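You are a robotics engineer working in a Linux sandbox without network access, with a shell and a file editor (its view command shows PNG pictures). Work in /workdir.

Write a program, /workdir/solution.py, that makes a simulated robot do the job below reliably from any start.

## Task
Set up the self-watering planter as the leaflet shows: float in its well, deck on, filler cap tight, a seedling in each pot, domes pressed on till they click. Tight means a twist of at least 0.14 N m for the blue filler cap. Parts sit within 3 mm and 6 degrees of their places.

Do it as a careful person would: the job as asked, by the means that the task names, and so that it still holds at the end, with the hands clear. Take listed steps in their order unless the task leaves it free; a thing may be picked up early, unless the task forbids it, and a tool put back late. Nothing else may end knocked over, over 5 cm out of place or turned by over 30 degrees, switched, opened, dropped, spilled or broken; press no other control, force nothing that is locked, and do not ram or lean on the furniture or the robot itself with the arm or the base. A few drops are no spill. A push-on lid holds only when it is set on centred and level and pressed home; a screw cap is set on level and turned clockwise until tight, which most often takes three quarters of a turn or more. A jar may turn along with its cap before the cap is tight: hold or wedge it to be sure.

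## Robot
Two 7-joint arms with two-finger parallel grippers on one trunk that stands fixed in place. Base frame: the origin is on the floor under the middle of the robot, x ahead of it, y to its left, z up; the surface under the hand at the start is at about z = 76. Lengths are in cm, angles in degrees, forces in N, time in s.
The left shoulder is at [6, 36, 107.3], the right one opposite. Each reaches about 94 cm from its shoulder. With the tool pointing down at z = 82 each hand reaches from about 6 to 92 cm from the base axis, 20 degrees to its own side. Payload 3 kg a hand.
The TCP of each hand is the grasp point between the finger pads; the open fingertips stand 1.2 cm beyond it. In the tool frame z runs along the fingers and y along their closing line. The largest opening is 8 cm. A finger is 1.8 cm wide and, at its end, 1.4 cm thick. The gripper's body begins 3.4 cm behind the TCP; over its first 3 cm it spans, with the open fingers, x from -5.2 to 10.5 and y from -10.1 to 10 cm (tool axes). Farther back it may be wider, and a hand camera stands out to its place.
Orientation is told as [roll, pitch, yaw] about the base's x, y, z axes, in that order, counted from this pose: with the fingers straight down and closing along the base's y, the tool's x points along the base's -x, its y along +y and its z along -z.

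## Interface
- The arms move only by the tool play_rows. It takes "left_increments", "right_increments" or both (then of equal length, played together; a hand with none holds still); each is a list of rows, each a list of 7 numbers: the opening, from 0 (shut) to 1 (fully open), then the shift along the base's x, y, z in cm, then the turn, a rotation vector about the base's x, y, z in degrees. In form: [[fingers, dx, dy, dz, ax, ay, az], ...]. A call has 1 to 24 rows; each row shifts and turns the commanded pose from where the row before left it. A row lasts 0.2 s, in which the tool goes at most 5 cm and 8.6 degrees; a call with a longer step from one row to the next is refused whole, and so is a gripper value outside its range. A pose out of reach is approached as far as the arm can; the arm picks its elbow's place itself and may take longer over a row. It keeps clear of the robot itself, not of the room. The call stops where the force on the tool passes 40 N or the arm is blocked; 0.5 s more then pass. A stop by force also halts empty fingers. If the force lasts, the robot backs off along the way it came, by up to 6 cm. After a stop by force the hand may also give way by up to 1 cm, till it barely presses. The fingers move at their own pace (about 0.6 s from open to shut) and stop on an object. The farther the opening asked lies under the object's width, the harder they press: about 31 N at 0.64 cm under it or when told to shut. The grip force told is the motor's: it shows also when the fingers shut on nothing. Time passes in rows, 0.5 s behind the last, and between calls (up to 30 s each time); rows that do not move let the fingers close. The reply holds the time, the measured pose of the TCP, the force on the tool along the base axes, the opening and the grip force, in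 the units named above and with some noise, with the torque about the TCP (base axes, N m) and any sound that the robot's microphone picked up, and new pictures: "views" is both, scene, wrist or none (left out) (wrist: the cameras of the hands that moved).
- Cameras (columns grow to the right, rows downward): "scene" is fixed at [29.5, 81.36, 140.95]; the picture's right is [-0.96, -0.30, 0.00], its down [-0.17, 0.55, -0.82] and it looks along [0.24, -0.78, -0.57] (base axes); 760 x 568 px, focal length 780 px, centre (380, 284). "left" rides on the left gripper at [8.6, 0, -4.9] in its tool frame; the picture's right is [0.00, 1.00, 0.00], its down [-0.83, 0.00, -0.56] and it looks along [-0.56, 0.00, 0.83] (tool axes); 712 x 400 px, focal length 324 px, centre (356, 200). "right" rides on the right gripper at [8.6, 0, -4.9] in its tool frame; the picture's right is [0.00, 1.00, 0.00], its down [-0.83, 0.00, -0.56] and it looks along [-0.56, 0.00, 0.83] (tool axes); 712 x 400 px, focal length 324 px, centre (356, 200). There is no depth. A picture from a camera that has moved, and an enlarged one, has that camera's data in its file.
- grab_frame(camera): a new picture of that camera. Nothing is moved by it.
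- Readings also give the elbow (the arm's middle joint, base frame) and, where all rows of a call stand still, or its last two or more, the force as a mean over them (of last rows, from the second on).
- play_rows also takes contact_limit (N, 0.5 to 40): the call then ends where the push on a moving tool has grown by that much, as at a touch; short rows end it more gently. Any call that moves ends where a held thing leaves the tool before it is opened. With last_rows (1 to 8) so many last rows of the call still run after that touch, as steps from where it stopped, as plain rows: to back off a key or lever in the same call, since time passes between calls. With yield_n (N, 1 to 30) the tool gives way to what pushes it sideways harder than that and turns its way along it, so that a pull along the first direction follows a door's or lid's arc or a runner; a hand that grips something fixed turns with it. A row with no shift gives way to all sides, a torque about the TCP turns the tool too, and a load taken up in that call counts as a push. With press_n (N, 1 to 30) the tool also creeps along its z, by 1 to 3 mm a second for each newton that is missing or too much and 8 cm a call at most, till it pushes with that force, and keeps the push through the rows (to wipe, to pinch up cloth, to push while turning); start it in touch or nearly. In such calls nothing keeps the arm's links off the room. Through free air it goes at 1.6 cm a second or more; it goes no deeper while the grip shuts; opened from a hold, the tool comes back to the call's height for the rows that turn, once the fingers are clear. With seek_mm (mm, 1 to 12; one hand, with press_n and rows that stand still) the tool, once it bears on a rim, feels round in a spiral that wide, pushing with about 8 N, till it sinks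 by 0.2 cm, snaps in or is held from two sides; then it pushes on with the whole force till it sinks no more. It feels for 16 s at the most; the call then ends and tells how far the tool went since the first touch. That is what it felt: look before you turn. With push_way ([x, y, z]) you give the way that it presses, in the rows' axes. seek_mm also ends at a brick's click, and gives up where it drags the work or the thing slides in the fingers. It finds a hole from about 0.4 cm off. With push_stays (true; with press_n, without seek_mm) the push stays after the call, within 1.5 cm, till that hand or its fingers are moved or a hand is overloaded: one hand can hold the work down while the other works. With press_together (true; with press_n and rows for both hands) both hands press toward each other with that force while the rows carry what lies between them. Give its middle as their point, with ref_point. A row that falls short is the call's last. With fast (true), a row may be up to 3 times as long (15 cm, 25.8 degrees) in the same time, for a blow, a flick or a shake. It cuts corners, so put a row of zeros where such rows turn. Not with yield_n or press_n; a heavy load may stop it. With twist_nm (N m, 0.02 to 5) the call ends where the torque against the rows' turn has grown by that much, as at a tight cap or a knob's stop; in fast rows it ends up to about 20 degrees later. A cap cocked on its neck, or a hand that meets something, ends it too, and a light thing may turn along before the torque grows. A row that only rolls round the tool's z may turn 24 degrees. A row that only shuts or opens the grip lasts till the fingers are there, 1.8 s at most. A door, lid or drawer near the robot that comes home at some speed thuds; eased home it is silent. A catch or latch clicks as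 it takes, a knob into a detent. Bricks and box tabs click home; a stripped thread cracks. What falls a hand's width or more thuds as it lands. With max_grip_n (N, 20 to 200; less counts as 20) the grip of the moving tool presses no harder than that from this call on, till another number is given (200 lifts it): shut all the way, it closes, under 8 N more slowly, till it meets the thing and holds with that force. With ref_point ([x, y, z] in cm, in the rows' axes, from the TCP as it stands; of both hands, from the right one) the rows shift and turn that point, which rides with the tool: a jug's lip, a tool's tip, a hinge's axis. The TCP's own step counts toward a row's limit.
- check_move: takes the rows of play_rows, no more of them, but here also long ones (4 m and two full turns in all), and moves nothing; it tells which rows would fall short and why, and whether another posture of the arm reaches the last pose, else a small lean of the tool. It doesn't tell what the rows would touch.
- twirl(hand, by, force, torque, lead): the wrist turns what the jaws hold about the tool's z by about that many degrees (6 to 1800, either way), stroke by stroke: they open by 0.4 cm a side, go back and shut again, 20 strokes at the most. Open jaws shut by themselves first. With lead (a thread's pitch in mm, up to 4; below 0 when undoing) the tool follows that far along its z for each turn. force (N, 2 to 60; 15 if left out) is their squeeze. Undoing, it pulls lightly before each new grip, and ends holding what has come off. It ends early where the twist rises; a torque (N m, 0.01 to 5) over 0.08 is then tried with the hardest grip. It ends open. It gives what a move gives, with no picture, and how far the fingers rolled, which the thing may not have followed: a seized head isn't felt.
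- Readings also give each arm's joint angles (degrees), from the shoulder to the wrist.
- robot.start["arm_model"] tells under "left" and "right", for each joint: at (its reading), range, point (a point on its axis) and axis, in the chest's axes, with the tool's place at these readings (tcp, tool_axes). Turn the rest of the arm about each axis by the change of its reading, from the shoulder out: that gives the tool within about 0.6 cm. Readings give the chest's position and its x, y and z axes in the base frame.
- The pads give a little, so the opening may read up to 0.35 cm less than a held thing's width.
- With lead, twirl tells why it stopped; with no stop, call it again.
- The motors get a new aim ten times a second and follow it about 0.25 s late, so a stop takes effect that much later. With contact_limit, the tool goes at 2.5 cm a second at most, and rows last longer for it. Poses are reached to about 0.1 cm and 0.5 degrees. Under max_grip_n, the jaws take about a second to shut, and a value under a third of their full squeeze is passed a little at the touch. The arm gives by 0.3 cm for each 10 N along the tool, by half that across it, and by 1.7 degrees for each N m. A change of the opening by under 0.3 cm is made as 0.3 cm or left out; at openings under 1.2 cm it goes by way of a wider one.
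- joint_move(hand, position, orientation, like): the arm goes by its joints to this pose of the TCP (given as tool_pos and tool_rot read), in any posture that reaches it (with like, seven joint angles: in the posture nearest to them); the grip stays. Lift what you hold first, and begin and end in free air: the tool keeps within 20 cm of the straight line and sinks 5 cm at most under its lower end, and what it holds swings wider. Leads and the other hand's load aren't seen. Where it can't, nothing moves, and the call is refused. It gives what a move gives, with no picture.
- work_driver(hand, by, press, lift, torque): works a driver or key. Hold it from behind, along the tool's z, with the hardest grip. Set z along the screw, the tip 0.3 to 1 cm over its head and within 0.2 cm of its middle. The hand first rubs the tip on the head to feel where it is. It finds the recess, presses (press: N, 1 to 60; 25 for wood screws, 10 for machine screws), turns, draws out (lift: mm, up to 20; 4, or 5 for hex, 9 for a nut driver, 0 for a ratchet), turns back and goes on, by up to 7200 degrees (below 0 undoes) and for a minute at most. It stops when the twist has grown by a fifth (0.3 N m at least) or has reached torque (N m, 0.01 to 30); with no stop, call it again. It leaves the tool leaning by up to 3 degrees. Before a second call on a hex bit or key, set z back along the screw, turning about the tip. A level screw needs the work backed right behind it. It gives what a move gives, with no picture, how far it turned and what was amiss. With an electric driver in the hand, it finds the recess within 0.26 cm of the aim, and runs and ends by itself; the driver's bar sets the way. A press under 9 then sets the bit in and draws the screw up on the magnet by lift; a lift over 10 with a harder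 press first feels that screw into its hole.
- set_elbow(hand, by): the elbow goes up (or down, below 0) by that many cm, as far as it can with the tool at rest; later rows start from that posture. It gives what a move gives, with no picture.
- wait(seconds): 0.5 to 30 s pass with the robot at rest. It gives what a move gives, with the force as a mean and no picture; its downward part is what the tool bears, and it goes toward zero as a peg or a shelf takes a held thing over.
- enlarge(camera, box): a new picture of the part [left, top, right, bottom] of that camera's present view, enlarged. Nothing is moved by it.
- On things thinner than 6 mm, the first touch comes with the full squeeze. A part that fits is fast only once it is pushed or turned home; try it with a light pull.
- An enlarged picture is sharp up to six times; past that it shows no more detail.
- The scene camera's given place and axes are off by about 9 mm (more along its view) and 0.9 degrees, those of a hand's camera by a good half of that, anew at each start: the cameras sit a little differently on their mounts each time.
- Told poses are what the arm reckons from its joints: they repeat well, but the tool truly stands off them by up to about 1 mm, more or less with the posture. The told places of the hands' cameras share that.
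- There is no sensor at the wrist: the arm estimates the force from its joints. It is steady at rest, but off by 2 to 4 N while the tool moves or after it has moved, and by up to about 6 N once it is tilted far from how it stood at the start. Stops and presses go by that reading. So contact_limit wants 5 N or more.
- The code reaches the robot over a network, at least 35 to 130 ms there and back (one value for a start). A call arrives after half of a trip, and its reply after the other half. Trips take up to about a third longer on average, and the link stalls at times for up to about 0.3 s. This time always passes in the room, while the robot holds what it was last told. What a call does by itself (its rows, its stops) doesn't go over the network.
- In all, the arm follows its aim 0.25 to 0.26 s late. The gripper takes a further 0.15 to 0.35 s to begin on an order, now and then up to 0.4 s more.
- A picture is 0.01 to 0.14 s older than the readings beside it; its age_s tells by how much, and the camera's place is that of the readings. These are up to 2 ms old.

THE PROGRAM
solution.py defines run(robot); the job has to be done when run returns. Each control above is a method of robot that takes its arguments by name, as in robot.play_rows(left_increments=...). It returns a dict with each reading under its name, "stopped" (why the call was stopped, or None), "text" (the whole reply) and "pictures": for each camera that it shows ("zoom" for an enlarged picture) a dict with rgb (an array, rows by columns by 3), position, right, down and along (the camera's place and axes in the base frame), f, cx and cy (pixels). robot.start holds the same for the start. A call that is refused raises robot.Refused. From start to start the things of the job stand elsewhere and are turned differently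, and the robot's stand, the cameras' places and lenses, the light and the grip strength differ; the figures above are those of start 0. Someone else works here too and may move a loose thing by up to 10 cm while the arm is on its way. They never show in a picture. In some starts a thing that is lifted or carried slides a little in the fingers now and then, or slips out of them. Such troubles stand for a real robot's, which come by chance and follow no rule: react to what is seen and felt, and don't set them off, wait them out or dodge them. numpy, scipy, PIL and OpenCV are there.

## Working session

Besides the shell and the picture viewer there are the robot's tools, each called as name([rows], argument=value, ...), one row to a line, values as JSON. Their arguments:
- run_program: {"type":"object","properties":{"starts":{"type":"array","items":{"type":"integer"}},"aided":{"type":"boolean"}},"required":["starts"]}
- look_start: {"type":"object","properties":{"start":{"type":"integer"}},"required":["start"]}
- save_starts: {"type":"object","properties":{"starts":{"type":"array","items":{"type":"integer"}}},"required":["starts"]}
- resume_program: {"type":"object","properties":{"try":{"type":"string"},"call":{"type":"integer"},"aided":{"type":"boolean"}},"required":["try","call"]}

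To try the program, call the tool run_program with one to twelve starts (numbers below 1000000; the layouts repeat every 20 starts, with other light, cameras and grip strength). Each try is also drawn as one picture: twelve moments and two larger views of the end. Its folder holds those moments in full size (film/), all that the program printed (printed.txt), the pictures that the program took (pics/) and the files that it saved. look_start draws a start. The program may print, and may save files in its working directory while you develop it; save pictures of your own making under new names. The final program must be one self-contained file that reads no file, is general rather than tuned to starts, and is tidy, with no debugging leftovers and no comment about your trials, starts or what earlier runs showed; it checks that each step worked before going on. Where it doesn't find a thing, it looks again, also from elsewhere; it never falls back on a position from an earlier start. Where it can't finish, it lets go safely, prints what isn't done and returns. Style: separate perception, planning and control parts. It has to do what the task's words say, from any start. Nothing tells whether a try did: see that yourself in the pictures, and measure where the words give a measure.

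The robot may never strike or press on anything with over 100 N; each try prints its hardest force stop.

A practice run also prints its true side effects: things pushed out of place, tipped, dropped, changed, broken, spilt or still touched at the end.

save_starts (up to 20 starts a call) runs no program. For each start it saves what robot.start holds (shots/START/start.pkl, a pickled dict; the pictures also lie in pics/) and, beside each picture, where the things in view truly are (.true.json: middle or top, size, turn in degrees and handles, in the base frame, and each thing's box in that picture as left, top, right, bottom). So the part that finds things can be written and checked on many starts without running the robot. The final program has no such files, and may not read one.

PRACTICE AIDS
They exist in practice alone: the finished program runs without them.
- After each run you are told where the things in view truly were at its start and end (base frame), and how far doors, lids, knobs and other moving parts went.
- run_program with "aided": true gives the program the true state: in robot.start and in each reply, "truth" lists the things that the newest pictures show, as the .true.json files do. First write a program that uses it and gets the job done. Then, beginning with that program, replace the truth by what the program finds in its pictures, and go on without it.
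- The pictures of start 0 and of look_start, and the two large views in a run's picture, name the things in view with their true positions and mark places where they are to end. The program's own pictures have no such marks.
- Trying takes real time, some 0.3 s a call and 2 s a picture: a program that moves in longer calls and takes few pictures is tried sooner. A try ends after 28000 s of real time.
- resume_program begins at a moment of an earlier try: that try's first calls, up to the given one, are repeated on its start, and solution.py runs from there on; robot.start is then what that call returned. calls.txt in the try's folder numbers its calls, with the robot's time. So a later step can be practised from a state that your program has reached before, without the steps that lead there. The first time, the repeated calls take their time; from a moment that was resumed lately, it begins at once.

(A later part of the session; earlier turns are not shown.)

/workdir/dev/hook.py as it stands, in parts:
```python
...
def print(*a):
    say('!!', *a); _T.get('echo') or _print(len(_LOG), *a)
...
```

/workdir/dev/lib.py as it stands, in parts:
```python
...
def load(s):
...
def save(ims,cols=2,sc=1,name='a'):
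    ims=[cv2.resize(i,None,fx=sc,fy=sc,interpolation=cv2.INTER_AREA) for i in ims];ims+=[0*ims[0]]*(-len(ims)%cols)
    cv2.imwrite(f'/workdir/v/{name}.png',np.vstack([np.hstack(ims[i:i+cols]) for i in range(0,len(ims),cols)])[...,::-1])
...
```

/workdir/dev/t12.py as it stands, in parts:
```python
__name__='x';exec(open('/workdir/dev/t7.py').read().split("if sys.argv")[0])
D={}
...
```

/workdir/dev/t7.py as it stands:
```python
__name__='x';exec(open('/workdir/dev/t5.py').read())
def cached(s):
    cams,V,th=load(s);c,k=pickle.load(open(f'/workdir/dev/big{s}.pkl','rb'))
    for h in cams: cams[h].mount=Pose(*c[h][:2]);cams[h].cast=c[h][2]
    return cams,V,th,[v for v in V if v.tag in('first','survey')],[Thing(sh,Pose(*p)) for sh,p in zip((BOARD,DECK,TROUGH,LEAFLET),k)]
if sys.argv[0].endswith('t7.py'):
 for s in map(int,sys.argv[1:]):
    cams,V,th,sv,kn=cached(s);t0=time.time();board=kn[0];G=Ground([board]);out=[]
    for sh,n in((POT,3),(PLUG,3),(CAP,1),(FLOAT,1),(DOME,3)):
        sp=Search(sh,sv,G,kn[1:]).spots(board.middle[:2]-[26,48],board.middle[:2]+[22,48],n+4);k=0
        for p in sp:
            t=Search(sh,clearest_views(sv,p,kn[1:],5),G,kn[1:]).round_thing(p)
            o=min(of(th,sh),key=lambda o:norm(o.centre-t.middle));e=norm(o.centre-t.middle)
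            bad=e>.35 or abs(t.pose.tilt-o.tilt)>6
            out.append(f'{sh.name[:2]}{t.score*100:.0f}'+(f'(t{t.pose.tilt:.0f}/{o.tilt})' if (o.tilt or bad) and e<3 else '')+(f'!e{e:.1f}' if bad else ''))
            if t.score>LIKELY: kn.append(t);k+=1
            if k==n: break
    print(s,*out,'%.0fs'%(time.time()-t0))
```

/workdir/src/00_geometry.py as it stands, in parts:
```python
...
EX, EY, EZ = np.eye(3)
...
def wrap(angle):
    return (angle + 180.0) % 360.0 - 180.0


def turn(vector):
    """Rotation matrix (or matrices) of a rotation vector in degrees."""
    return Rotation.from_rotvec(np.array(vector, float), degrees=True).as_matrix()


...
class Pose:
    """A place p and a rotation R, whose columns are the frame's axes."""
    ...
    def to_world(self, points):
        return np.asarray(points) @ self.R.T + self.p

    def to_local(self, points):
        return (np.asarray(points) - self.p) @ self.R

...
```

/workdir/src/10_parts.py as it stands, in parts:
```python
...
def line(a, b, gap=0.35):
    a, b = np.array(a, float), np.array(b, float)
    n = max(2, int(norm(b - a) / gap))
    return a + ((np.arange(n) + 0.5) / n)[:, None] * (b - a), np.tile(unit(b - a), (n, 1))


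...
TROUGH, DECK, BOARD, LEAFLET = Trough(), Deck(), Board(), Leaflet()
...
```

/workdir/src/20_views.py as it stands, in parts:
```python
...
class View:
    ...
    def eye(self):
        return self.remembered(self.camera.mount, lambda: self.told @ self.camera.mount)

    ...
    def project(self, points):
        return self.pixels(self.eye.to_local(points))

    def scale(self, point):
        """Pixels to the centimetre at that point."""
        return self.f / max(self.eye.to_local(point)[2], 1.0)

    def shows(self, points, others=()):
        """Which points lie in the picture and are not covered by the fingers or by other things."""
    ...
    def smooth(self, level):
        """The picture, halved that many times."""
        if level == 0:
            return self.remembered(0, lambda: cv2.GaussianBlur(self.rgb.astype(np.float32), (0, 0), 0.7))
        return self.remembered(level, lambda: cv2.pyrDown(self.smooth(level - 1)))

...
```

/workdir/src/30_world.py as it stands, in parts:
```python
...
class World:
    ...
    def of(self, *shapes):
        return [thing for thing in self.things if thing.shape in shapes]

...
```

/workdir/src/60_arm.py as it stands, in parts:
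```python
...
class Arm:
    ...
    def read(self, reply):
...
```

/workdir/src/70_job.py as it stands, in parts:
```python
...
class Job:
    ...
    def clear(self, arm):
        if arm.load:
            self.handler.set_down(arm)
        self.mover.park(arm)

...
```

run_program(starts=[9,4,1], aided=true)

```text
start 9: the program ran to its end; ended at 487 s after 333 calls; force stops 0; side effects: none; picture: runs/016_start9/film.png
truly, at the start (base frame, cm): white planter trough middle [49.9, -4.4, 79.9], turned -140.0 degrees; cork float middle [77.9, -13.4, 78.8], turned 48.0 degrees; green planter deck middle [67.3, 0.0, 79.3], turned -90.0 degrees; small clay pot middle [54.3, 26.2, 79.1], turned -90.0 degrees; basil seedling plug middle [55.4, 20.0, 80.4], turned -40.0 degrees; small clay pot middle [61.2, 29.2, 79.1], turned 31.0 degrees; basil seedling plug middle [63.0, 20.2, 80.4], turned -6.0 degrees; small clay pot middle [68.7, 26.2, 79.1], turned -90.0 degrees; basil seedling plug middle [68.7, 19.0, 80.4], turned -90.0 degrees; clear dome middle [52.6, -26.5, 79.4], turned -15.0 degrees; clear dome middle [76.8, -23.1, 78.3], turned -27.0 degrees; clear dome middle [66.5, -24.2, 79.4], turned -95.0 degrees; blue filler cap middle [57.0, -18.8, 77.8], turned -90.0 degrees; planter leaflet middle [81.4, 20.6, 89.3], turned -90.0 degrees; soda stand head middle [88.0, -8.0, 114.5], slid to 0.0 (shut 0.0, open 15.0); potting work board middle [61.5, 0.0, 77.1], turned -90.0 degrees
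truly, at the end (base frame, cm): white planter trough middle [49.6, -4.2, 79.9], turned -139.0 degrees; cork float middle [77.9, -13.4, 78.8], turned 48.0 degrees; green planter deck middle [67.3, 0.0, 79.3], turned -90.0 degrees; small clay pot middle [54.3, 26.2, 79.1], turned -90.0 degrees; basil seedling plug middle [55.4, 20.0, 80.4], turned -40.0 degrees; small clay pot middle [61.2, 29.2, 79.1], turned 31.0 degrees; basil seedling plug middle [63.0, 20.2, 80.4], turned -6.0 degrees; small clay pot middle [68.7, 26.2, 79.1], turned -90.0 degrees; basil seedling plug middle [68.7, 19.0, 80.4], turned -90.0 degrees; clear dome middle [52.6, -26.5, 79.4], turned -15.0 degrees; clear dome middle [76.8, -23.1, 78.3], turned -27.0 degrees; clear dome middle [66.5, -24.2, 79.4], turned -95.0 degrees; blue filler cap middle [57.0, -18.8, 77.8], turned -90.0 degrees; coffee pot middle [62.0, -41.3, 80.5], turned 90.0 degrees
truly, parts that move: soda stand head slides from 0 (shut) to 150 (open) mm: 0 at the start, 0 to 0 on the way, 0 at the end; coffee mill crank turns from 0 (shut) to 360 (open) degrees: 0 at the start, 0 to 0 on the way, 0 at the end; lighter trigger slides from 0 (shut) to 3 (open) mm: -0 at the start, -0 to -0 on the way, -0 at the end
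76 To stand the trough firmly: the fingers did not shut on the trough as they should.
102 To stand the trough firmly: the fingers did not shut on the trough as they should.
131 To stand the trough firmly: the fingers did not shut on the trough as they should.
162 To stand the trough firmly: the fingers did not shut on the trough as they should.
191 To stand the trough firmly: the fingers did not shut on the trough as they should.
217 To stand the trough firmly: the fingers did not shut on the trough as they should.
244 To stand the trough firmly: the fingers did not shut on the trough as they should.
275 To stand the trough firmly: the fingers did not shut on the trough as they should.
304 To stand the trough firmly: the fingers did not shut on the trough as they should.
330 To stand the trough firmly: the fingers did not shut on the trough as they should.
333 Not done: stand the trough firmly; put the float in its well; put the deck on; screw the filler cap tight; put pot 1 in; put pot 2 in; put pot 3 in; put seedling 1 in; put seedling 2 in; put seedling 3 in; press dome 1 on; press dome 2 on; press dome 3 on.
{'grab_frame': [62, 60, 0], 'play_rows': [172, 471, 487], 'check_move': [71, 43, 0], 'enlarge': [28, 26, 0]} 08:10
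calls 333 pictures 90 sim 487 real 640 cpu 39

start 4: the program ran to its end; ended at 542 s after 343 calls; force stops 0; side effects: none; picture: runs/016_start4/film.png
truly, at the start (base frame, cm): white planter trough middle [52.4, 0.7, 80.0], turned 90.0 degrees; cork float middle [62.6, -29.9, 79.9], turned -48.0 degrees; green planter deck middle [67.3, 0.0, 79.3], turned -90.0 degrees; small clay pot middle [51.7, 33.7, 78.0], turned -156.0 degrees; basil seedling plug middle [45.7, 23.5, 77.6], turned 68.0 degrees; small clay pot middle [58.7, 34.3, 78.0], turned -4.0 degrees; basil seedling plug middle [63.3, 16.6, 80.4], turned 178.0 degrees; small clay pot middle [68.7, 26.2, 79.1], turned -90.0 degrees; basil seedling plug middle [61.5, 24.9, 80.4], turned -11.0 degrees; clear dome middle [49.6, -27.3, 79.0], turned 34.0 degrees; clear dome middle [76.0, -30.5, 78.3], turned -135.0 degrees; clear dome middle [75.8, -12.6, 78.3], turned 56.0 degrees; blue filler cap middle [72.1, -20.1, 77.6], turned 126.0 degrees; soda stand head middle [88.0, -8.0, 114.5], slid to 0.0 (shut 0.0, open 15.0); soda siphon stand gas button middle [88.0, -8.0, 117.0], slid to -0.0 (shut 0.0, open 0.6); planter leaflet middle [81.4, 20.6, 89.3], turned -90.0 degrees
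truly, at the end (base frame, cm): white planter trough middle [52.1, 0.7, 80.0], turned 89.0 degrees; cork float middle [62.6, -29.9, 79.9], turned -48.0 degrees; green planter deck middle [67.3, 0.0, 79.3], turned -90.0 degrees; basil seedling plug middle [63.3, 16.6, 80.4], turned 178.0 degrees; small clay pot middle [68.7, 26.2, 79.1], turned -90.0 degrees; clear dome middle [49.6, -27.3, 79.0], turned 34.0 degrees; clear dome middle [76.0, -30.5, 78.3], turned -135.0 degrees; clear dome middle [75.8, -12.6, 78.3], turned 56.0 degrees; blue filler cap middle [72.2, -20.1, 77.6], turned 127.0 degrees; coffee pot middle [62.0, -41.3, 80.5], turned 90.0 degrees; candle snuffer middle [62.7, 61.3, 78.2], turned -92.0 degrees
truly, parts that move: soda stand head slides from 0 (shut) to 150 (open) mm: 0 at the start, 0 to 0 on the way, 0 at the end; soda siphon stand gas button slides from 0 (shut) to 6 (open) mm: -0 at the start, -0 to -0 on the way, -0 at the end; lighter trigger slides from 0 (shut) to 3 (open) mm: -0 at the start, -0 to -0 on the way, -0 at the end; coffee mill crank turns from 0 (shut) to 360 (open) degrees: 0 at the start, 0 to 0 on the way, 0 at the end
76 To stand the trough firmly: the fingers did not shut on the trough as they should.
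104 To stand the trough firmly: the fingers did not shut on the trough as they should.
133 To stand the trough firmly: the fingers did not shut on the trough as they should.
164 To stand the trough firmly: the fingers did not shut on the trough as they should.
194 To stand the trough firmly: the fingers did not shut on the trough as they should.
222 To stand the trough firmly: the fingers did not shut on the trough as they should.
251 To stand the trough firmly: the fingers did not shut on the trough as they should.
282 To stand the trough firmly: the fingers did not shut on the trough as they should.
312 To stand the trough firmly: the fingers did not shut on the trough as they should.
340 To stand the trough firmly: the fingers did not shut on the trough as they should.
343 Not done: stand the trough firmly; put the float in its well; put the deck on; screw the filler cap tight; put pot 1 in; put pot 2 in; put pot 3 in; put seedling 1 in; put seedling 2 in; put seedling 3 in; press dome 1 on; press dome 2 on; press dome 3 on.
{'grab_frame': [62, 61, 0], 'check_move': [71, 52, 0], 'play_rows': [181, 505, 540], 'joint_move': [1, 2, 2], 'enlarge': [28, 27, 0]} 08:11
calls 343 pictures 90 sim 542 real 697 cpu 47

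start 1: the program ran to its end; ended at 1960 s after 1179 calls; force stops 0; side effects: none; picture: runs/016_start1/film.png
truly, at the start (base frame, cm): white planter trough middle [51.3, -10.0, 80.0], turned -90.0 degrees; cork float middle [72.0, -14.1, 78.8], turned 16.0 degrees; green planter deck middle [62.3, -10.0, 79.3], turned -90.0 degrees; small clay pot middle [47.6, 16.7, 79.1], turned -144.0 degrees; basil seedling plug middle [49.3, 9.0, 80.4], turned -90.0 degrees; small clay pot middle [56.0, 19.7, 79.1], turned -81.0 degrees; basil seedling plug middle [54.7, 9.3, 80.4], turned 149.0 degrees; small clay pot middle [63.7, 16.2, 79.1], turned -90.0 degrees; basil seedling plug middle [63.7, 9.0, 80.4], turned -90.0 degrees; clear dome middle [44.8, -29.5, 79.0], turned -100.0 degrees; clear dome middle [70.2, -33.4, 78.3], turned -105.0 degrees; clear dome middle [60.2, -35.4, 79.4], turned -23.0 degrees; blue filler cap middle [53.4, -36.4, 77.8], turned 23.0 degrees; soda stand head middle [83.0, -18.0, 114.5], slid to 0.0 (shut 0.0, open 15.0); soda bottle middle [82.0, -31.0, 85.7], turned 90.0 degrees; planter leaflet middle [76.4, 10.6, 89.3], turned -90.0 degrees
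truly, at the end (base frame, cm): white planter trough middle [50.3, -10.1, 80.0], turned -90.0 degrees; green planter deck middle [50.2, -10.1, 83.4], turned -90.0 degrees; small clay pot middle [50.2, -7.7, 81.9], turned -159.0 degrees; basil seedling plug middle [49.3, 9.1, 80.4], turned -90.0 degrees; small clay pot middle [50.3, -1.3, 81.9], turned -127.0 degrees; basil seedling plug middle [54.7, 9.4, 80.4], turned 149.0 degrees; small clay pot middle [50.2, -14.1, 81.9], turned -45.0 degrees; basil seedling plug middle [50.2, -1.3, 83.6], turned -90.0 degrees; clear dome middle [44.7, -29.4, 79.0], turned -99.0 degrees; clear dome middle [70.2, -33.4, 78.3], turned -105.0 degrees; clear dome middle [60.2, -35.3, 79.4], turned -23.0 degrees; blue filler cap middle [50.2, -20.5, 84.1], turned 58.0 degrees; lighter trigger middle [51.5, 55.6, 78.8], slid to -0.0 (shut 0.0, open 0.3); coffee pot middle [57.0, -51.3, 80.5], turned 90.0 degrees; candle lighter middle [51.3, 54.1, 77.2], turned -100.0 degrees; candle snuffer middle [57.7, 51.3, 78.2], turned -92.0 degrees
truly, parts that move: soda stand head slides from 0 (shut) to 150 (open) mm: 0 at the start, 0 to 0 on the way, 0 at the end; lighter trigger slides from 0 (shut) to 3 (open) mm: -0 at the start, -0 to -0 on the way, -0 at the end; coffee mill crank turns from 0 (shut) to 360 (open) degrees: 0 at the start, 0 to 0 on the way, 0 at the end
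139 To put the deck on: the deck does not sit as it should.
181 To put the deck on: the deck does not sit as it should.
223 To put the deck on: the deck does not sit as it should.
424 To put seedling 1 in: the seedling does not sit as it should.
522 To put seedling 1 in: a seedling is not to be found.
604 To put seedling 1 in: a seedling is not to be found.
685 To put seedling 1 in: a seedling is not to be found.
767 To put seedling 1 in: a seedling is not to be found.
848 To put seedling 1 in: a seedling is not to be found.
931 To put seedling 1 in: a seedling is not to be found.
1013 To put seedling 1 in: a seedling is not to be found.
1094 To put seedling 1 in: a seedling is not to be found.
1177 To put seedling 1 in: a seedling is not to be found.
1179 Not done: put seedling 1 in; put seedling 2 in; put seedling 3 in; press dome 1 on; press dome 2 on; press dome 3 on.
{'enlarge': [54, 47, 0], 'grab_frame': [272, 246, 0], 'twirl': [2, 397, 71], 'wait': [10, 55, 16], 'joint_move': [6, 14, 16], 'check_move': [296, 236, 0], 'play_rows': [539, 2182, 1858]} 08:56
calls 1179 pictures 326 sim 1960 real 3403 cpu 228
```

```bash
cd /workdir; head -22 runs/016_start9/trace.txt | cut -c1-260; python - <<'EOF'
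import pickle
st,L=pickle.load(open('runs/016_start9/log.pkl','rb'))
for i in range(68,78):
    n,k,r=L[i]
    if n=='play_rows': print(i+1,{a:b for a,b in k.items() if 'incr' not in a},r['right_tool_pos'],r['right_opening'],r['right_grasp_force'],r['right_contact_force'])
EOF
sed -n 8,140p runs/016_start1/trace.txt | cut -c1-250
```

```text
    0 0 == find the parts
   67 62   large [('work board', [61.6, -0.1, 76.4], 0.69, 90, 0), ('deck', [67.2, -0.0, 79.3], 0.58, -90, 0), ('trough', [49.8, -4.4, 79.8], 0.8, -140, 4), ('leaflet', [81.4, 20.6, 89.6], 0.76, -90, 0)]
   67 62   parts pot [([68.6, 26.2, 79.0], 0.86, 0), ([54.2, 26.2, 79.0], 0.85, 0), ([61.1, 29.2, 79.0], 0.85, 0)] doubt 0
   67 62   parts seedling [([62.9, 20.2, 80.3], 0.83, 0), ([68.6, 19.0, 80.3], 0.82, 0), ([55.3, 20.0, 80.3], 0.78, 0)] doubt 0
   67 62   parts filler cap [([56.9, -18.8, 77.8], 0.85, 0)] doubt 0
   67 62   parts float [([77.8, -13.4, 78.8], 0.79, 0)] doubt 0
   67 62   parts dome [([76.7, -23.1, 78.3], 0.88, 0), ([52.5, -26.6, 79.4], 0.84, 0), ([66.4, -24.2, 79.4], 0.83, 0)] doubt 1
   67 62 == stand the trough firmly
   67 62 take right trough cost 2.5 [51.8 -7.1 82.2] y40 l[-0. -4.] -> [58.4 -1.4 82.1] y90 l[0. 0.] tilt 4>0
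   82 66   refit trough 1 s0.74 m0.86 n2 [49.89 -4.33 79.83] t4  err[-0.01  0.07 -0.07] tilt 4.2/4 yaw0.3
   87 69   refit trough 1 s0.64 m0.81 n2 [49.97 -4.25 79.82] t4  err[ 0.07  0.15 -0.08] tilt 4.2/4 yaw0.3
   87 69   refit trough 2 s0.75 m0.89 n2 [49.89 -4.32 79.81] t4  err[-0.01  0.08 -0.09] tilt 4.2/4 yaw0.3
   98 76 !! To stand the trough firmly: the fingers did not shut on the trough as they should.
  113 88   found again trough s0.84 m0.86 n14 [49.85 -4.57 79.83] -139  err[-0.05 -0.07 -0.07] tilt 4.3/4 yaw-0.4
  113 88 take right trough cost 2.8 [47.4 -1.9 81.9] y40 l[ 0. -4.] -> [51.6 -1.6 82.1] y91 l[0. 0.] tilt 4>0
  120 92   refit trough 1 s0.76 m0.84 n2 [49.95 -4.44 79.86] t4  err[ 0.05  0.06 -0.04] tilt 4.3/4 yaw-0.5
  124 95   refit trough 1 s0.69 m0.83 n2 [49.93 -4.46 79.86] t4  err[ 0.03  0.04 -0.04] tilt 4.3/4 yaw-0.4
  124 95   refit trough 2 s0.78 m0.88 n2 [49.95 -4.44 79.86] t4  err[ 0.05  0.06 -0.04] tilt 4.3/4 yaw-0.4
  136 102 !! To stand the trough firmly: the fingers did not shut on the trough as they should.
  150 114   found again trough s0.84 m0.86 n14 [49.77 -4.51 79.82] -139  err[-0.13 -0.11 -0.08] tilt 4.3/4 yaw-0.3
  150 114 take left trough cost 4.7 [47.4 -1.9 81.9] y-139 l[ 0. -4.] -> [51.5 -1.5 82.1] y-89 l[0. 0.] tilt 4>0
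  163 121   refit trough 1 s0.76 m0.85 n2 [49.76 -4.44 79.83] t4  err[-0.14 -0.04 -0.07] tilt 4.3/4 yaw-0.1
70 {} [51.65, -6.94, 85.73] 3.05 0.0 [-0.7, -0.5, -0.1]
71 {'contact_limit': 8} [51.97, -6.98, 82.11] 3.05 0.2 [-0.7, -0.2, 0.6]
72 {} [51.97, -6.99, 82.13] 3.05 0.1 [-0.7, -0.1, 0.6]
73 {} [51.93, -6.91, 82.22] 3.05 0.1 [-0.5, -1.1, 0.7]
74 {} [51.92, -6.9, 82.24] 3.05 0.0 [-2.1, -0.3, 1.3]
75 {'max_grip_n': 20} [51.87, -6.92, 82.17] 0.91 15.9 [-0.1, 3.9, -0.2]
76 {'max_grip_n': 20} [51.91, -7.02, 82.17] 3.0 0.0 [0.3, 1.3, 0.5]
78 {} [37.19, -8.93, 105.76] 3.0 0.1 [0.1, -1.6, 0.5]
   63 62 == stand the trough firmly
   63 62 == put the float in its well
   63 62 take right float cost 34.0 [ 72.  -14.2  81.5] y75 l[29. -8.] -> [ 51.5 -20.4  83.4] y165 l[ 8. 29.] tilt 0>0
   81 66   refit float 1 s0.74 m0.70 n9 [ 71.95 -14.18  78.83] t0  err[-0.05 -0.08  0.03] tilt 0.0/0
   86 69   refit float 1 s0.70 m0.65 n9 [ 72.01 -14.12  78.79] t0  err[ 0.01 -0.02 -0.01] tilt 0.0/0
   86 69   refit float 2 s0.75 m0.71 n2 [ 71.98 -14.14  78.8 ] t0  err[-0.02 -0.04 -0.  ] tilt 0.0/0
  101 79   held float m0.59 slid [ 0.08  0.01 -0.09] [ 0.03 -0.01 -0.02]  err[-0.03 -0.13  0.02] tilt 0.4/1
  101 80   base trough ['0.73', '0.72', '0.77'] [51.32 -9.78 79.98]  err[ 0.02  0.22 -0.02] tilt 0.5/0 yaw-0.0
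  107 84    play_rows {'contact_limit': 6.0} stopped in row 8 (right hand): the force on the tool changed by as much as was asked [51.25, -20.28, 85.98] [-1.1, 0.4, 0.3]
  126 86    play_rows {'press_n': 8, 'seek_mm': 3, 'push_way': [0.007961171327782634, 0.001016519547076187, -0.9999677927008952]} the right tool went since the first touch: [-0.15, 0.16, -0.26] [51.14, -20.12, 85.72] [-0.9, -1.1, 6.2]
  126 86   lowered left 2.44 off [-0.11  0.14  2.44] F [-0.9 -1.1  6.2] op 0.69 dq 7
  129 91   held float m0.56 slid [-0.16  0.02 -0.19] [ 0.04 -0.   -0.02]  err[-0.02 -0.16  0.08] tilt 0.4/1
  129 92   base trough ['0.75', '0.73', '0.76'] [51.3  -9.74 79.99]  err[-0.    0.26 -0.01] tilt 0.5/0 yaw0.0
  135 96    play_rows {'contact_limit': 6.0} stopped in row 8 (right hand): the force on the tool changed by as much as was asked [51.23, -20.35, 85.67] [-0.4, 1.0, 0.0]
  154 98    play_rows {'press_n': 8, 'seek_mm': 3, 'push_way': [0.007678201683893249, 0.002005520094431262, -0.9999685110582496]} the right tool went since the first touch: [0.1, -0.17, -0.33] [51.36, -20.51, 85.36] [-2.6, -0.8, 7.3]
  154 98   lowered left 2.33 off [ 0.11 -0.25  2.33] F [-2.6 -0.8  7.3] op 0.73 dq 7
  157 102   held float m0.52 slid [-0.33  0.03 -0.04] [ 0.01  0.   -0.01]  err[ 0.01  0.02 -0.11] tilt 0.4/3
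  157 103   base trough ['0.77', '0.77', '0.77'] [51.3  -9.75 79.98]  err[-0.    0.15 -0.02] tilt 0.5/0 yaw0.0
  165 107   lowered left 0.01 off [ 0.06 -0.04  0.01] F [-1.2 -0.1  0.4] op 0.71 dq 4
  169 110   holds float True m0.52 [0.04 0.03 0.03] 0.8  err[-0.05 -0.03 -0.02] tilt 0.8/0
  169 110 == put the deck on
  169 110 take right deck cost 10.1 [ 62.3 -10.8  79.7] y0 l[ 0. -0.] -> [ 51.3 -10.6  83.7] y0 l[ 0. -0.] tilt 0>0
  176 115   refit deck 1 s0.82 m0.84 n2 [62.28 -9.97 79.39] t0  err[-0.02  0.03  0.09] tilt 0.2/0 yaw0.0
  180 118   refit deck 1 s0.79 m0.85 n2 [62.24 -9.97 79.4 ] t0  err[-0.06  0.03  0.1 ] tilt 0.2/0 yaw0.1
  180 118   refit deck 2 s0.84 m0.86 n2 [62.26 -9.97 79.4 ] t0  err[-0.04  0.03  0.1 ] tilt 0.2/0 yaw0.0
  193 128   held deck m0.79 slid [-0.    0.02 -0.  ] [ 0.01 -0.01  0.16]  err[-0.02  0.    0.08] tilt 0.2/0 yaw-0.1
  193 129   base trough ['0.77', '0.77', '0.79'] [ 51.37 -10.04  79.99]  err[ 0.07 -0.14 -0.01] tilt 0.4/0 yaw0.0
  200 133    play_rows {'contact_limit': 6.0} stopped in row 13 (right hand): the force on the tool changed by as much as was asked [51.42, -10.79, 84.19] [-0.6, -1.0, -0.1]
  213 135    play_rows {'press_n': 8, 'seek_mm': 3, 'push_way': [0.006345601904156124, 0.0026418272066318182, -0.9999763767637136]} the right tool went since the first touch: [-0.36, 0.08, -0.5] / stopped in row 6 (right hand): it sank and bears agai
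  214 136   lowered left -0.02 off [-0.34  0.13 -0.03] F [-0.5 -0.2 -0.6] op 2.1 dq 1
  218 139   holds deck False m0.80 [-0.25 -0.31  0.05] 0.2  err[-0.06  0.01  0.09] tilt 0.5/0 yaw-0.1
  218 139 !! To put the deck on: the deck does not sit as it should.
  238 153   found again deck s0.85 m0.83 n29 [51.15 -9.81 83.4 ] -90  err[ 0.05 -0.01  0.  ] tilt 0.3/0 yaw-0.1
  238 153   holds deck False m0.66 [-0.24 -0.2  -0.04] 0.1  err[ 0.05 -0.01  0.  ] tilt 0.3/0 yaw-0.1
  238 153 take right deck cost 3.2 [ 51.2 -10.6  82.9] y-0 l[ 0. -0.] -> [ 51.4 -10.8  82.9] y0 l[ 0. -0.] tilt 0>0
  246 157   refit deck 1 s0.81 m0.83 n2 [51.04 -9.82 83.49] t0  err[-0.06 -0.02  0.09] tilt 0.3/0 yaw-0.0
  251 160   refit deck 1 s0.80 m0.84 n2 [51.02 -9.83 83.5 ] t0  err[-0.08 -0.03  0.1 ] tilt 0.3/0 yaw0.0
  251 160   refit deck 2 s0.85 m0.85 n2 [51.03 -9.82 83.51] t0  err[-0.07 -0.02  0.11] tilt 0.3/0 yaw-0.1
  262 170   held deck m0.73 slid [0.04 0.03 0.02] [ 0.02  0.03 -0.12]  err[-0.01 -0.05  0.1 ] tilt 0.7/0 yaw0.5
  262 171   base trough ['0.77', '0.77', '0.81'] [51.06 -9.92 80.  ]  err[ 0.06 -0.12 -0.  ] tilt 0.3/0 yaw-0.1
  269 175    play_rows {'contact_limit': 6.0} stopped in row 14 (right hand): the force on the tool changed by as much as was asked [51.13, -10.69, 83.41] [-0.3, -1.2, -0.7]
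  281 177    play_rows {'press_n': 8, 'seek_mm': 3, 'push_way': [0.005242484698092535, 0.002606164703525514, -0.9999828619830087]} the right tool went since the first touch: [-0.34, -0.1, -0.45] / stopped in row 6 (right hand): it sank and bears agai
  283 178   lowered left 0.02 off [-0.32 -0.12  0.01] F [-0.9 -0.1  0.4] op 2.1 dq 4
  286 181   holds deck False m0.82 [ 0.13 -0.28  0.05] 0.5  err[-0.05  0.04  0.1 ] tilt 0.8/0 yaw-0.3
  286 181 !! To put the deck on: the deck does not sit as it should.
  307 195   found again deck s0.81 m0.79 n29 [ 50.79 -10.12  83.51] -89  err[-0.01 -0.02  0.11] tilt 1.6/0 yaw-0.1
  307 195   holds deck False m0.66 [ 0.2  -0.22  0.05] 1.3  err[-0.01 -0.02  0.11] tilt 1.6/0 yaw-0.1
  307 195 take right deck cost 3.2 [ 50.8 -10.9  83. ] y1 l[ 0. -2.] -> [ 51.  -10.7  82.9] y-0 l[ 0. -0.] tilt 2>0
  314 199   refit deck 1 s0.80 m0.81 n2 [ 50.72 -10.11  83.51] t1  err[-0.08 -0.01  0.11] tilt 1.2/0 yaw-0.3
  319 202   refit deck 1 s0.78 m0.81 n2 [ 50.69 -10.1   83.5 ] t1  err[-0.11  0.    0.1 ] tilt 1.2/0 yaw-0.1
  319 202   refit deck 2 s0.83 m0.83 n2 [ 50.7 -10.1  83.5] t1  err[-0.1 -0.   0.1] tilt 1.2/0 yaw-0.2
  331 212   held deck m0.74 slid [ 0.01  0.01 -0.05] [ 0.02  0.05 -0.05]  err[-0.07 -0.01  0.07] tilt 0.8/1 yaw-0.2
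  331 213   base trough ['0.81', '0.81', '0.80'] [ 50.87 -10.17  80.  ]  err[ 0.07 -0.07 -0.  ] tilt 0.3/0 yaw-0.2
  338 217    play_rows {'contact_limit': 6.0} stopped in row 13 (right hand): the force on the tool changed by as much as was asked [50.88, -10.99, 83.22] [0.0, -0.3, 0.7]
  350 219    play_rows {'press_n': 8, 'seek_mm': 3, 'push_way': [0.00429651772285398, 0.0026610364167777264, -0.9999872293287781]} the right tool went since the first touch: [-0.53, 0.56, -0.28] / stopped in row 6 (right hand): it sank and bears agai
  352 220   lowered left 0.07 off [-0.56  0.55  0.07] F [-0.1  0.1 -1.8] op 2.1 dq 9
  356 223   holds deck False m0.66 [-0.11 -0.4   0.01] 0.9  err[0.07 0.02 0.06] tilt 0.8/0 yaw0.7
  356 223 !! To put the deck on: the deck does not sit as it should.
  376 237   found again deck s0.79 m0.77 n29 [ 50.44 -10.12  83.5 ] -90  err[ 0.04 -0.02  0.1 ] tilt 1.1/0 yaw0.2
  376 237   holds deck False m0.66 [-0.07 -0.4   0.04] 0.8  err[ 0.04 -0.02  0.1 ] tilt 1.1/0 yaw0.2
  376 237 take right deck cost 3.2 [ 50.4 -10.9  83. ] y0 l[ 0. -1.] -> [ 50.9 -11.   82.9] y1 l[ 0. -0.] tilt 1>0
  384 241   refit deck 1 s0.82 m0.84 n2 [ 50.35 -10.08  83.5 ] t1  err[-0.05  0.02  0.1 ] tilt 1.1/0 yaw0.1
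  389 244   refit deck 1 s0.79 m0.83 n2 [ 50.34 -10.11  83.51] t1  err[-0.06 -0.01  0.11] tilt 1.1/0 yaw0.2
  389 244   refit deck 2 s0.84 m0.85 n2 [ 50.34 -10.08  83.5 ] t1  err[-0.06  0.02  0.1 ] tilt 1.0/0 yaw0.0
  400 254   held deck m0.75 slid [ 0.07 -0.02 -0.01] [ 0.04  0.04 -0.11]  err[-0.03 -0.01  0.11] tilt 0.7/0 yaw0.6
  400 255   base trough ['0.36', '0.79', '0.76'] [ 50.43 -10.09  79.99]  err[ 0.03 -0.09 -0.01] tilt 0.3/0 yaw-0.1
  408 259    play_rows {'contact_limit': 6.0} stopped in row 14 (right hand): the force on the tool changed by as much as was asked [50.45, -10.96, 83.23] [-0.1, 0.0, -0.2]
  418 261    play_rows {'press_n': 8, 'seek_mm': 3, 'push_way': [0.0035043209011221084, 0.002642505812042019, -0.999990368402644]} the right tool went since the first touch: [-0.21, 0.02, -0.28] / stopped in row 6 (right hand): it sank and bears agai
  420 262   lowered left 0.06 off [-0.17  0.01  0.06] F [ 0.3  0.7 -1. ] op 2.1 dq 15
  423 265   holds deck True m0.85 [ 0.08 -0.19  0.04] 0.4  err[-0.08  0.02  0.09] tilt 0.6/0 yaw-0.2
  423 265 == screw the filler cap tight
  423 265 take right filler cap cost 8.9 [ 53.4 -36.4  78.9] y-45 l[0. 0.] -> [ 50.2 -20.6  85.7] y-45 l[ 0. -0.] tilt 0>0
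  427 269   refit filler cap 1 s0.74 m0.70 n2 [ 53.35 -36.21  77.87] t0  err[-0.05  0.09  0.07] tilt 0.0/0
  431 272   refit filler cap 1 s0.77 m0.74 n2 [ 53.32 -36.19  77.89] t0  err[-0.08  0.11  0.09] tilt 0.0/0
  431 272   refit filler cap 2 s0.83 m0.80 n2 [ 53.33 -36.2   77.88] t0  err[-0.07  0.1   0.08] tilt 0.0/0
  444 282   held filler cap m0.62 slid [ 0.01  0.04 -0.02] [ 0.   -3.03 -0.  ]  err[-0.03  0.04  0.03] tilt 3.2/0
  444 283   base deck ['0.79', '0.79', '0.66'] [ 50.19 -10.13  83.51]  err[-0.11  0.07  0.11] tilt 0.2/0 yaw-0.2
  446 286   held filler cap m0.64 slid [-0.03  0.   -0.02] [ 0.   -0.01  0.  ]  err[-0.06  0.03  0.04] tilt 0.4/3
  446 287   base deck ['0.78', '0.78', '0.67'] [ 50.2  -10.17  83.53]  err[-0.1   0.03  0.13] tilt 0.2/0 yaw-0.3
  452 291   lowered left 0.08 off [0.03 0.02 0.08] F [-0.1  0.5  0. ] op 3.19 dq 15
  456 294   holds filler cap True m0.72 [-0.05  0.12 -0.16] 0.9  err[-0.05 -0.02 -0.1 ] tilt 1.1/0
  469 302    play_rows {'contact_limit': 6.0} stopped in row 10 (left hand): the force on the tool changed by as much as was asked [50.3, 1.95, 84.12] [-2.6, -0.5, 2.3]
  473 307   refit filler cap 1 s0.75 m0.72 n2 [ 50.27 -20.53  84.58] t0  err[-0.03 -0.03 -0.02] tilt 0.2/0
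  478 310   refit filler cap 1 s0.70 m0.66 n2 [ 50.21 -20.56  84.64] t0  err[-0.09 -0.06  0.04] tilt 0.3/0
  478 310   refit filler cap 2 s0.79 m0.75 n2 [ 50.24 -20.54  84.63] t0  err[-0.06 -0.04  0.03] tilt 0.3/0
  515 316    twirl {'hand': 'right', 'by': 360, 'force': 25, 'torque': 0.25, 'lead': 3} fingers rolled: 360.0 / strokes: 4 [50.23, -20.53, 85.09] [-0.3, 0.6, 0.0]
  555 317    twirl {'hand': 'right', 'by': 360, 'force': 25, 'torque': 0.25, 'lead': 3} fingers rolled: 318.0 / strokes: 5 / stopped: the twist at the wrist rose to the torque asked for [50.18, -20.53, 84.82] [-0.4, 0.2, -1.1]
  559 321   holds filler cap True m0.73 [-0.17  0.07 -0.72] 0.4  err[-0.07 -0.    0.03] tilt 0.5/0
  559 321 == put pot 1 in
  559 321 take left pot cost 3.1 [56.  19.8 81.6] y60 l[0. 0.] -> [50.3 -1.6 84.6] y60 l[ 0. -0.] tilt 0>0
  569 327   refit pot 1 s0.80 m0.83 n2 [55.96 19.77 79.16] t0  err[-0.04 -0.03  0.06] tilt 0.0/0
  574 330   refit pot 1 s0.79 m0.82 n2 [55.97 19.79 79.16] t0  err[-0.03 -0.01  0.06] tilt 0.0/0
  574 330   refit pot 2 s0.83 m0.87 n2 [55.97 19.78 79.17] t0  err[-0.03 -0.02  0.07] tilt 0.0/0
  588 340   held pot m0.77 slid [-0.01 -0.01  0.01] [-0.    0.01 -0.  ]  err[-0.07 -0.05  0.05] tilt 0.3/0
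  588 341   base deck ['0.78', '0.77', '0.72'] [ 50.15 -10.13  83.58]  err[-0.05  0.07  0.18] tilt 0.3/0 yaw0.1
  596 345   lowered left 0.01 off [0.12 0.04 0.01] F [0.3 0.1 0.6] op 4.41 dq 8
  600 348   holds pot True m0.79 [-0.05  0.12 -0.05] 0.3  err[-0.03  0.03  0.09] tilt 0.1/0
  600 348 == put pot 2 in
  600 348 take left pot cost 3.9 [47.6 16.8 81.6] y-30 l[-0. -0.] -> [50.1 -7.7 84.5] y15 l[ 0. -0.] tilt 0>0
  605 352   refit pot 1 s0.80 m0.83 n2 [47.61 16.83 79.13] t0  err[0.01 0.03 0.03] tilt 0.0/0
  609 355   refit pot 1 s0.76 m0.78 n2 [47.58 16.82 79.14] t0  err[-0.02  0.02  0.04] tilt 0.0/0
  609 355   refit pot 2 s0.82 m0.85 n2 [47.59 16.83 79.14] t0  err[-0.01  0.03  0.04] tilt 0.0/0
  623 365   held pot m0.76 slid [ 0.02  0.   -0.03] [-0.05  0.05 -0.  ]  err[-0.05 -0.01  0.09] tilt 0.4/0
  623 366   base deck ['0.72', '0.72', '0.73'] [ 50.14 -10.04  83.62]  err[-0.06  0.06  0.22] tilt 0.3/0 yaw-0.4
  632 370   lowered left 0.09 off [ 0.03 -0.01  0.09] F [-1.6  0.9  1.8] op 4.51 dq 10
  636 373   holds pot True m0.79 [-0.01  0.05 -0.07] 0.2  err[0.02 0.08 0.09] tilt 0.1/0
  636 373 == put pot 3 in
  636 373 take left pot cost 7.2 [63.8 16.3 81.6] y-0 l[0. 0.] -> [ 50.1 -14.   84.5] y-45 l[ 0. -0.] tilt 0>0
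  640 377   refit pot 1 s0.78 m0.78 n2 [63.69 16.32 79.14] t0  err[-0.01  0.02  0.04] tilt 0.0/0
  644 380   refit pot 1 s0.79 m0.82 n2 [63.66 16.31 79.14] t0  err[-0.04  0.01  0.04] tilt 0.0/0
  644 380   refit pot 2 s0.82 m0.83 n2 [63.68 16.31 79.14] t0  err[-0.02  0.01  0.04] tilt 0.0/0
  659 390   held pot m0.76 slid [-0.   -0.04 -0.  ] [-0.02  0.06 -0.  ]  err[-0.12 -0.03  0.05] tilt 0.4/0
  659 391   base deck ['0.73', '0.71', '0.75'] [ 50.13 -10.16  83.55]  err[-0.07 -0.06  0.15] tilt 0.3/0 yaw-0.1
  668 395   lowered left 0.08 off [0.04 0.02 0.08] F [-0.4  1.   0.8] op 4.62 dq 3
  672 398   holds pot True m0.83 [-0.04  0.03 -0.02] 0.2  err[-0.03 -0.02  0.06] tilt 0.1/0
  672 398 == put seedling 1 in
  672 398 take left seedling cost 5.4 [63.8  9.1 82. ] y-0 l[ 0. -0.] -> [50.3 -1.3 85.3] y-0 l[ 0. -0.] tilt 0>0
  678 402   refit seedling 1 s0.71 m0.71 n9 [63.72  9.08 80.37] t0  err[ 0.02 -0.02 -0.03] tilt 0.0/0
  682 405   refit seedling 1 s0.75 m0.74 n2 [63.72  9.12 80.41] t0  err[0.02 0.02 0.01] tilt 0.0/0
  682 405   refit seedling 2 s0.80 m0.79 n2 [63.71  9.1  80.42] t0  err[ 0.01 -0.    0.02] tilt 0.0/0
  696 415   held seedling m0.68 slid [ 0.04  0.01 -0.04] [ 0.02 -0.06  0.  ]  err[-0.03 -0.06  0.07] tilt 0.4/0
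  696 416   base pot ['0.69', '0.69', '0.67'] [50.22 -1.27 82.21]  err[-0.08  0.03  0.31] tilt 0.3/0
  706 421   lowered left -0.04 off [-0.06 -0.06 -0.04] F [-1.3 -1.   0.4] op 3.19 dq 8
  709 424   holds seedling False m0.57 [-0.23 -0.24  0.09] 2.0  err[-0.43 -0.    0.39] tilt 2.3/0
  709 424 !! To put seedling 1 in: the seedling does not sit as it should.
  724 435   parts seedling [([49.4, 9.1, 80.4], 0.79, 0), ([54.8, 9.4, 80.3], 0.79, 0)] doubt 0
  742 446   parts seedling [([49.4, 9.1, 80.4], 0.79, 0), ([54.8, 9.4, 80.3], 0.79, 0)] doubt 0
  755 455   parts seedling [([49.4, 9.1, 80.4], 0.79, 0), ([54.8, 9.4, 80.3], 0.79, 0)] doubt 0
  776 467   parts seedling [([49.4, 9.1, 80.4], 0.79, 0), ([54.8, 9.4, 80.3], 0.79, 0)] doubt 0
  790 477   parts seedling [([49.4, 9.1, 80.4], 0.79, 0), ([54.8, 9.4, 80.3], 0.79, 0)] doubt 0
  809 489   parts seedling [([49.4, 9.1, 80.4], 0.79, 0), ([54.8, 9.4, 80.3], 0.79, 0)] doubt 0
  824 499   parts seedling [([49.4, 9.1, 80.4], 0.79, 0), ([54.8, 9.4, 80.3], 0.79, 0)] doubt 0
  844 511   parts seedling [([49.4, 9.1, 80.4], 0.79, 0), ([54.8, 9.4, 80.3], 0.79, 0)] doubt 0
```

```bash
cd /workdir; cp runs/016_start1/solution.py /tmp/s016.py; python dev/replay.py 016_start1 own quiet 80 129 424 416 2>&1 | tail
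```

```text
(no output)
```

View /workdir/v/a.png

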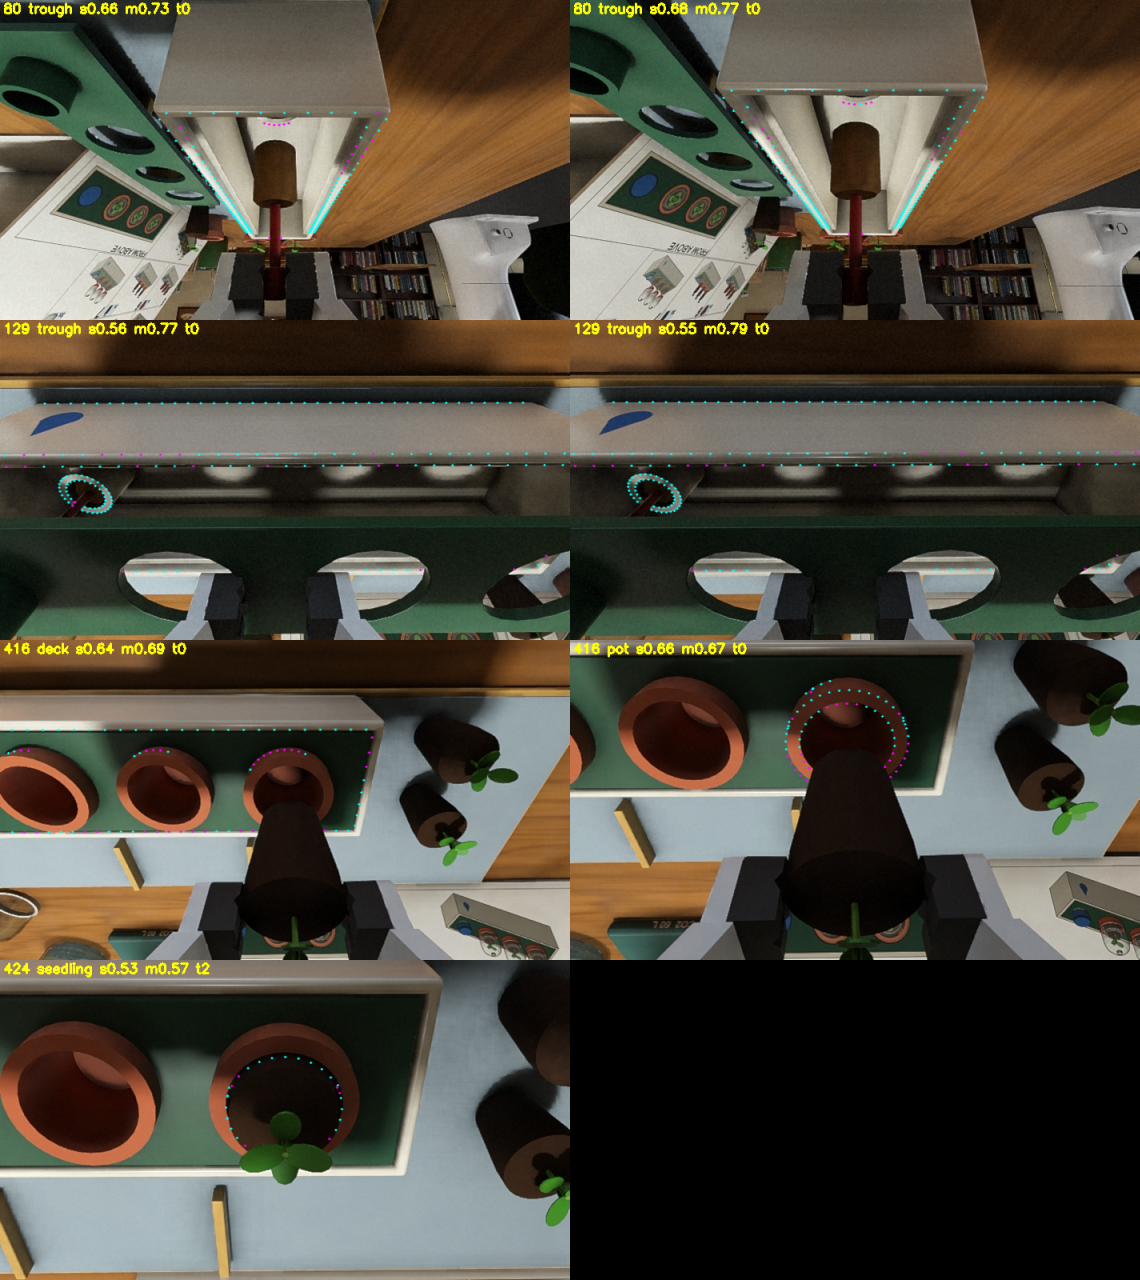

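```bash
cd /workdir; cat > dev/t15.py <<'EOF'
"trough cross-section: edge strength over (y,z) and (x,z)"
__name__='x';exec(open('/workdir/dev/t7.py').read().split("if sys.argv")[0])
u=np.arange(-1.6,.4,.01);z=np.arange(-.3,6.2,.01);acc=np.zeros((2,3,len(z),len(u)));cnt=np.zeros((2,3));crops=[]
for s in (0,1,2,3,5,7,8,10):
    cams,V,th,sv,kn=cached(s);tr=kn[2];t=of(th,TROUGH)[0];print(s,tr.middle-t.centre,tr.pose.tilt,t.tilt,wrap(tr.pose.yaw-t.pose.yaw),len(V))
    if t.tilt: continue
    pose=Pose([*tr.pose.p[:2],77.1],turn(tr.pose.yaw*EZ))
    for v in V:
        if v.scale(tr.middle)<14: continue
        L=np.log(v.smooth(0)+12);mag=np.sqrt(np.sqrt((cv2.Sobel(L,-1,1,0)**2+cv2.Sobel(L,-1,0,1)**2).sum(2))).astype(np.float32);e=pose.to_local(v.eye.p);used=0
        for k,(half,along) in enumerate(((3.7,np.arange(-11,9,2.)),(13.5,np.arange(-2.,2.1,1)))):
          for side in (1,-1):
            for a in along:
                P=np.zeros((len(z),len(u),3));P[...,2]=z[:,None];P[...,1-k]=side*(half+u);P[...,k]=a
                W=pose.to_world(P)
                if not v.shows(W[[0,-1],[0,-1]]).all(): continue
                ang=np.degrees(np.arctan2(side*e[1-k]-half,e[2]-5.8));c=0 if ang>15 else 2 if ang<-15 else 1
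                acc[k,c]+=cv2.remap(mag,v.project(W).astype(np.float32),None,cv2.INTER_LINEAR);cnt[k,c]+=1;used+=1
        if used>20 and len(crops)<6 and s in(2,5): crops.append(v.rgb)
        v.maps.clear()
print(cnt);ims=[]
for a in acc:
    a=a-a.min((1,2),keepdims=True);a/=a.max((1,2),keepdims=True)+1e-9
    for lo,hi in((4.2,6.2),(-.3,1.7)):
        m=(z>=lo-1e-6)&(z<hi-1e-6);im=cv2.resize((np.moveaxis(a[:,m][:,:190],0,2)*255).astype(np.uint8)[::-1],None,fx=2.5,fy=2.5);top=z[m][189]
        for x in np.arange(-1.5,.4,.5): cv2.line(im,(int((x-u[0])*250),0),(int((x-u[0])*250),999),(90,90,90));cv2.putText(im,f'{x}',(int((x-u[0])*250),12),0,.4,(255,255,255))
        for x in np.arange(0,6.2,.5): y=int((top-x)*250);cv2.line(im,(0,y),(999,y),(90,90,90));cv2.putText(im,f'{x}',(0,y),0,.4,(255,255,255))
        ims.append(im)
save(ims,2);save(crops[:4],2,1,'b')
EOF
python dev/t15.py
```

```text
0 [-0.03  0.07  0.03] 0.29424068558006045 0 -0.0003491975984388773 46
1 [0.06 0.01 0.02] 0.4319830118614617 0 -0.012728998662566937 46
2 [-0.03  0.05  0.07] 0.26585745610215866 0 -0.09718619573561682 46
3 [-0.02  0.08  0.02] 0.27276453638356035 0 0.21972514505873164 46
5 [0.01 0.03 0.03] 0.33713289852526884 0 -0.0016499620505214807 46
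7 [ 0.07 -0.03 -0.02] 0.4896388682145638 0 -0.011844584483441167 46
8 [-0.01 -0.05  0.02] 0.4998958960511843 0 -0.02489932820805052 46
10 [-0.01 -0.03  0.  ] 0.43279921746499583 0 -0.0987390913690831 46
[[167. 568. 311.]
 [ 48. 196. 196.]]
```

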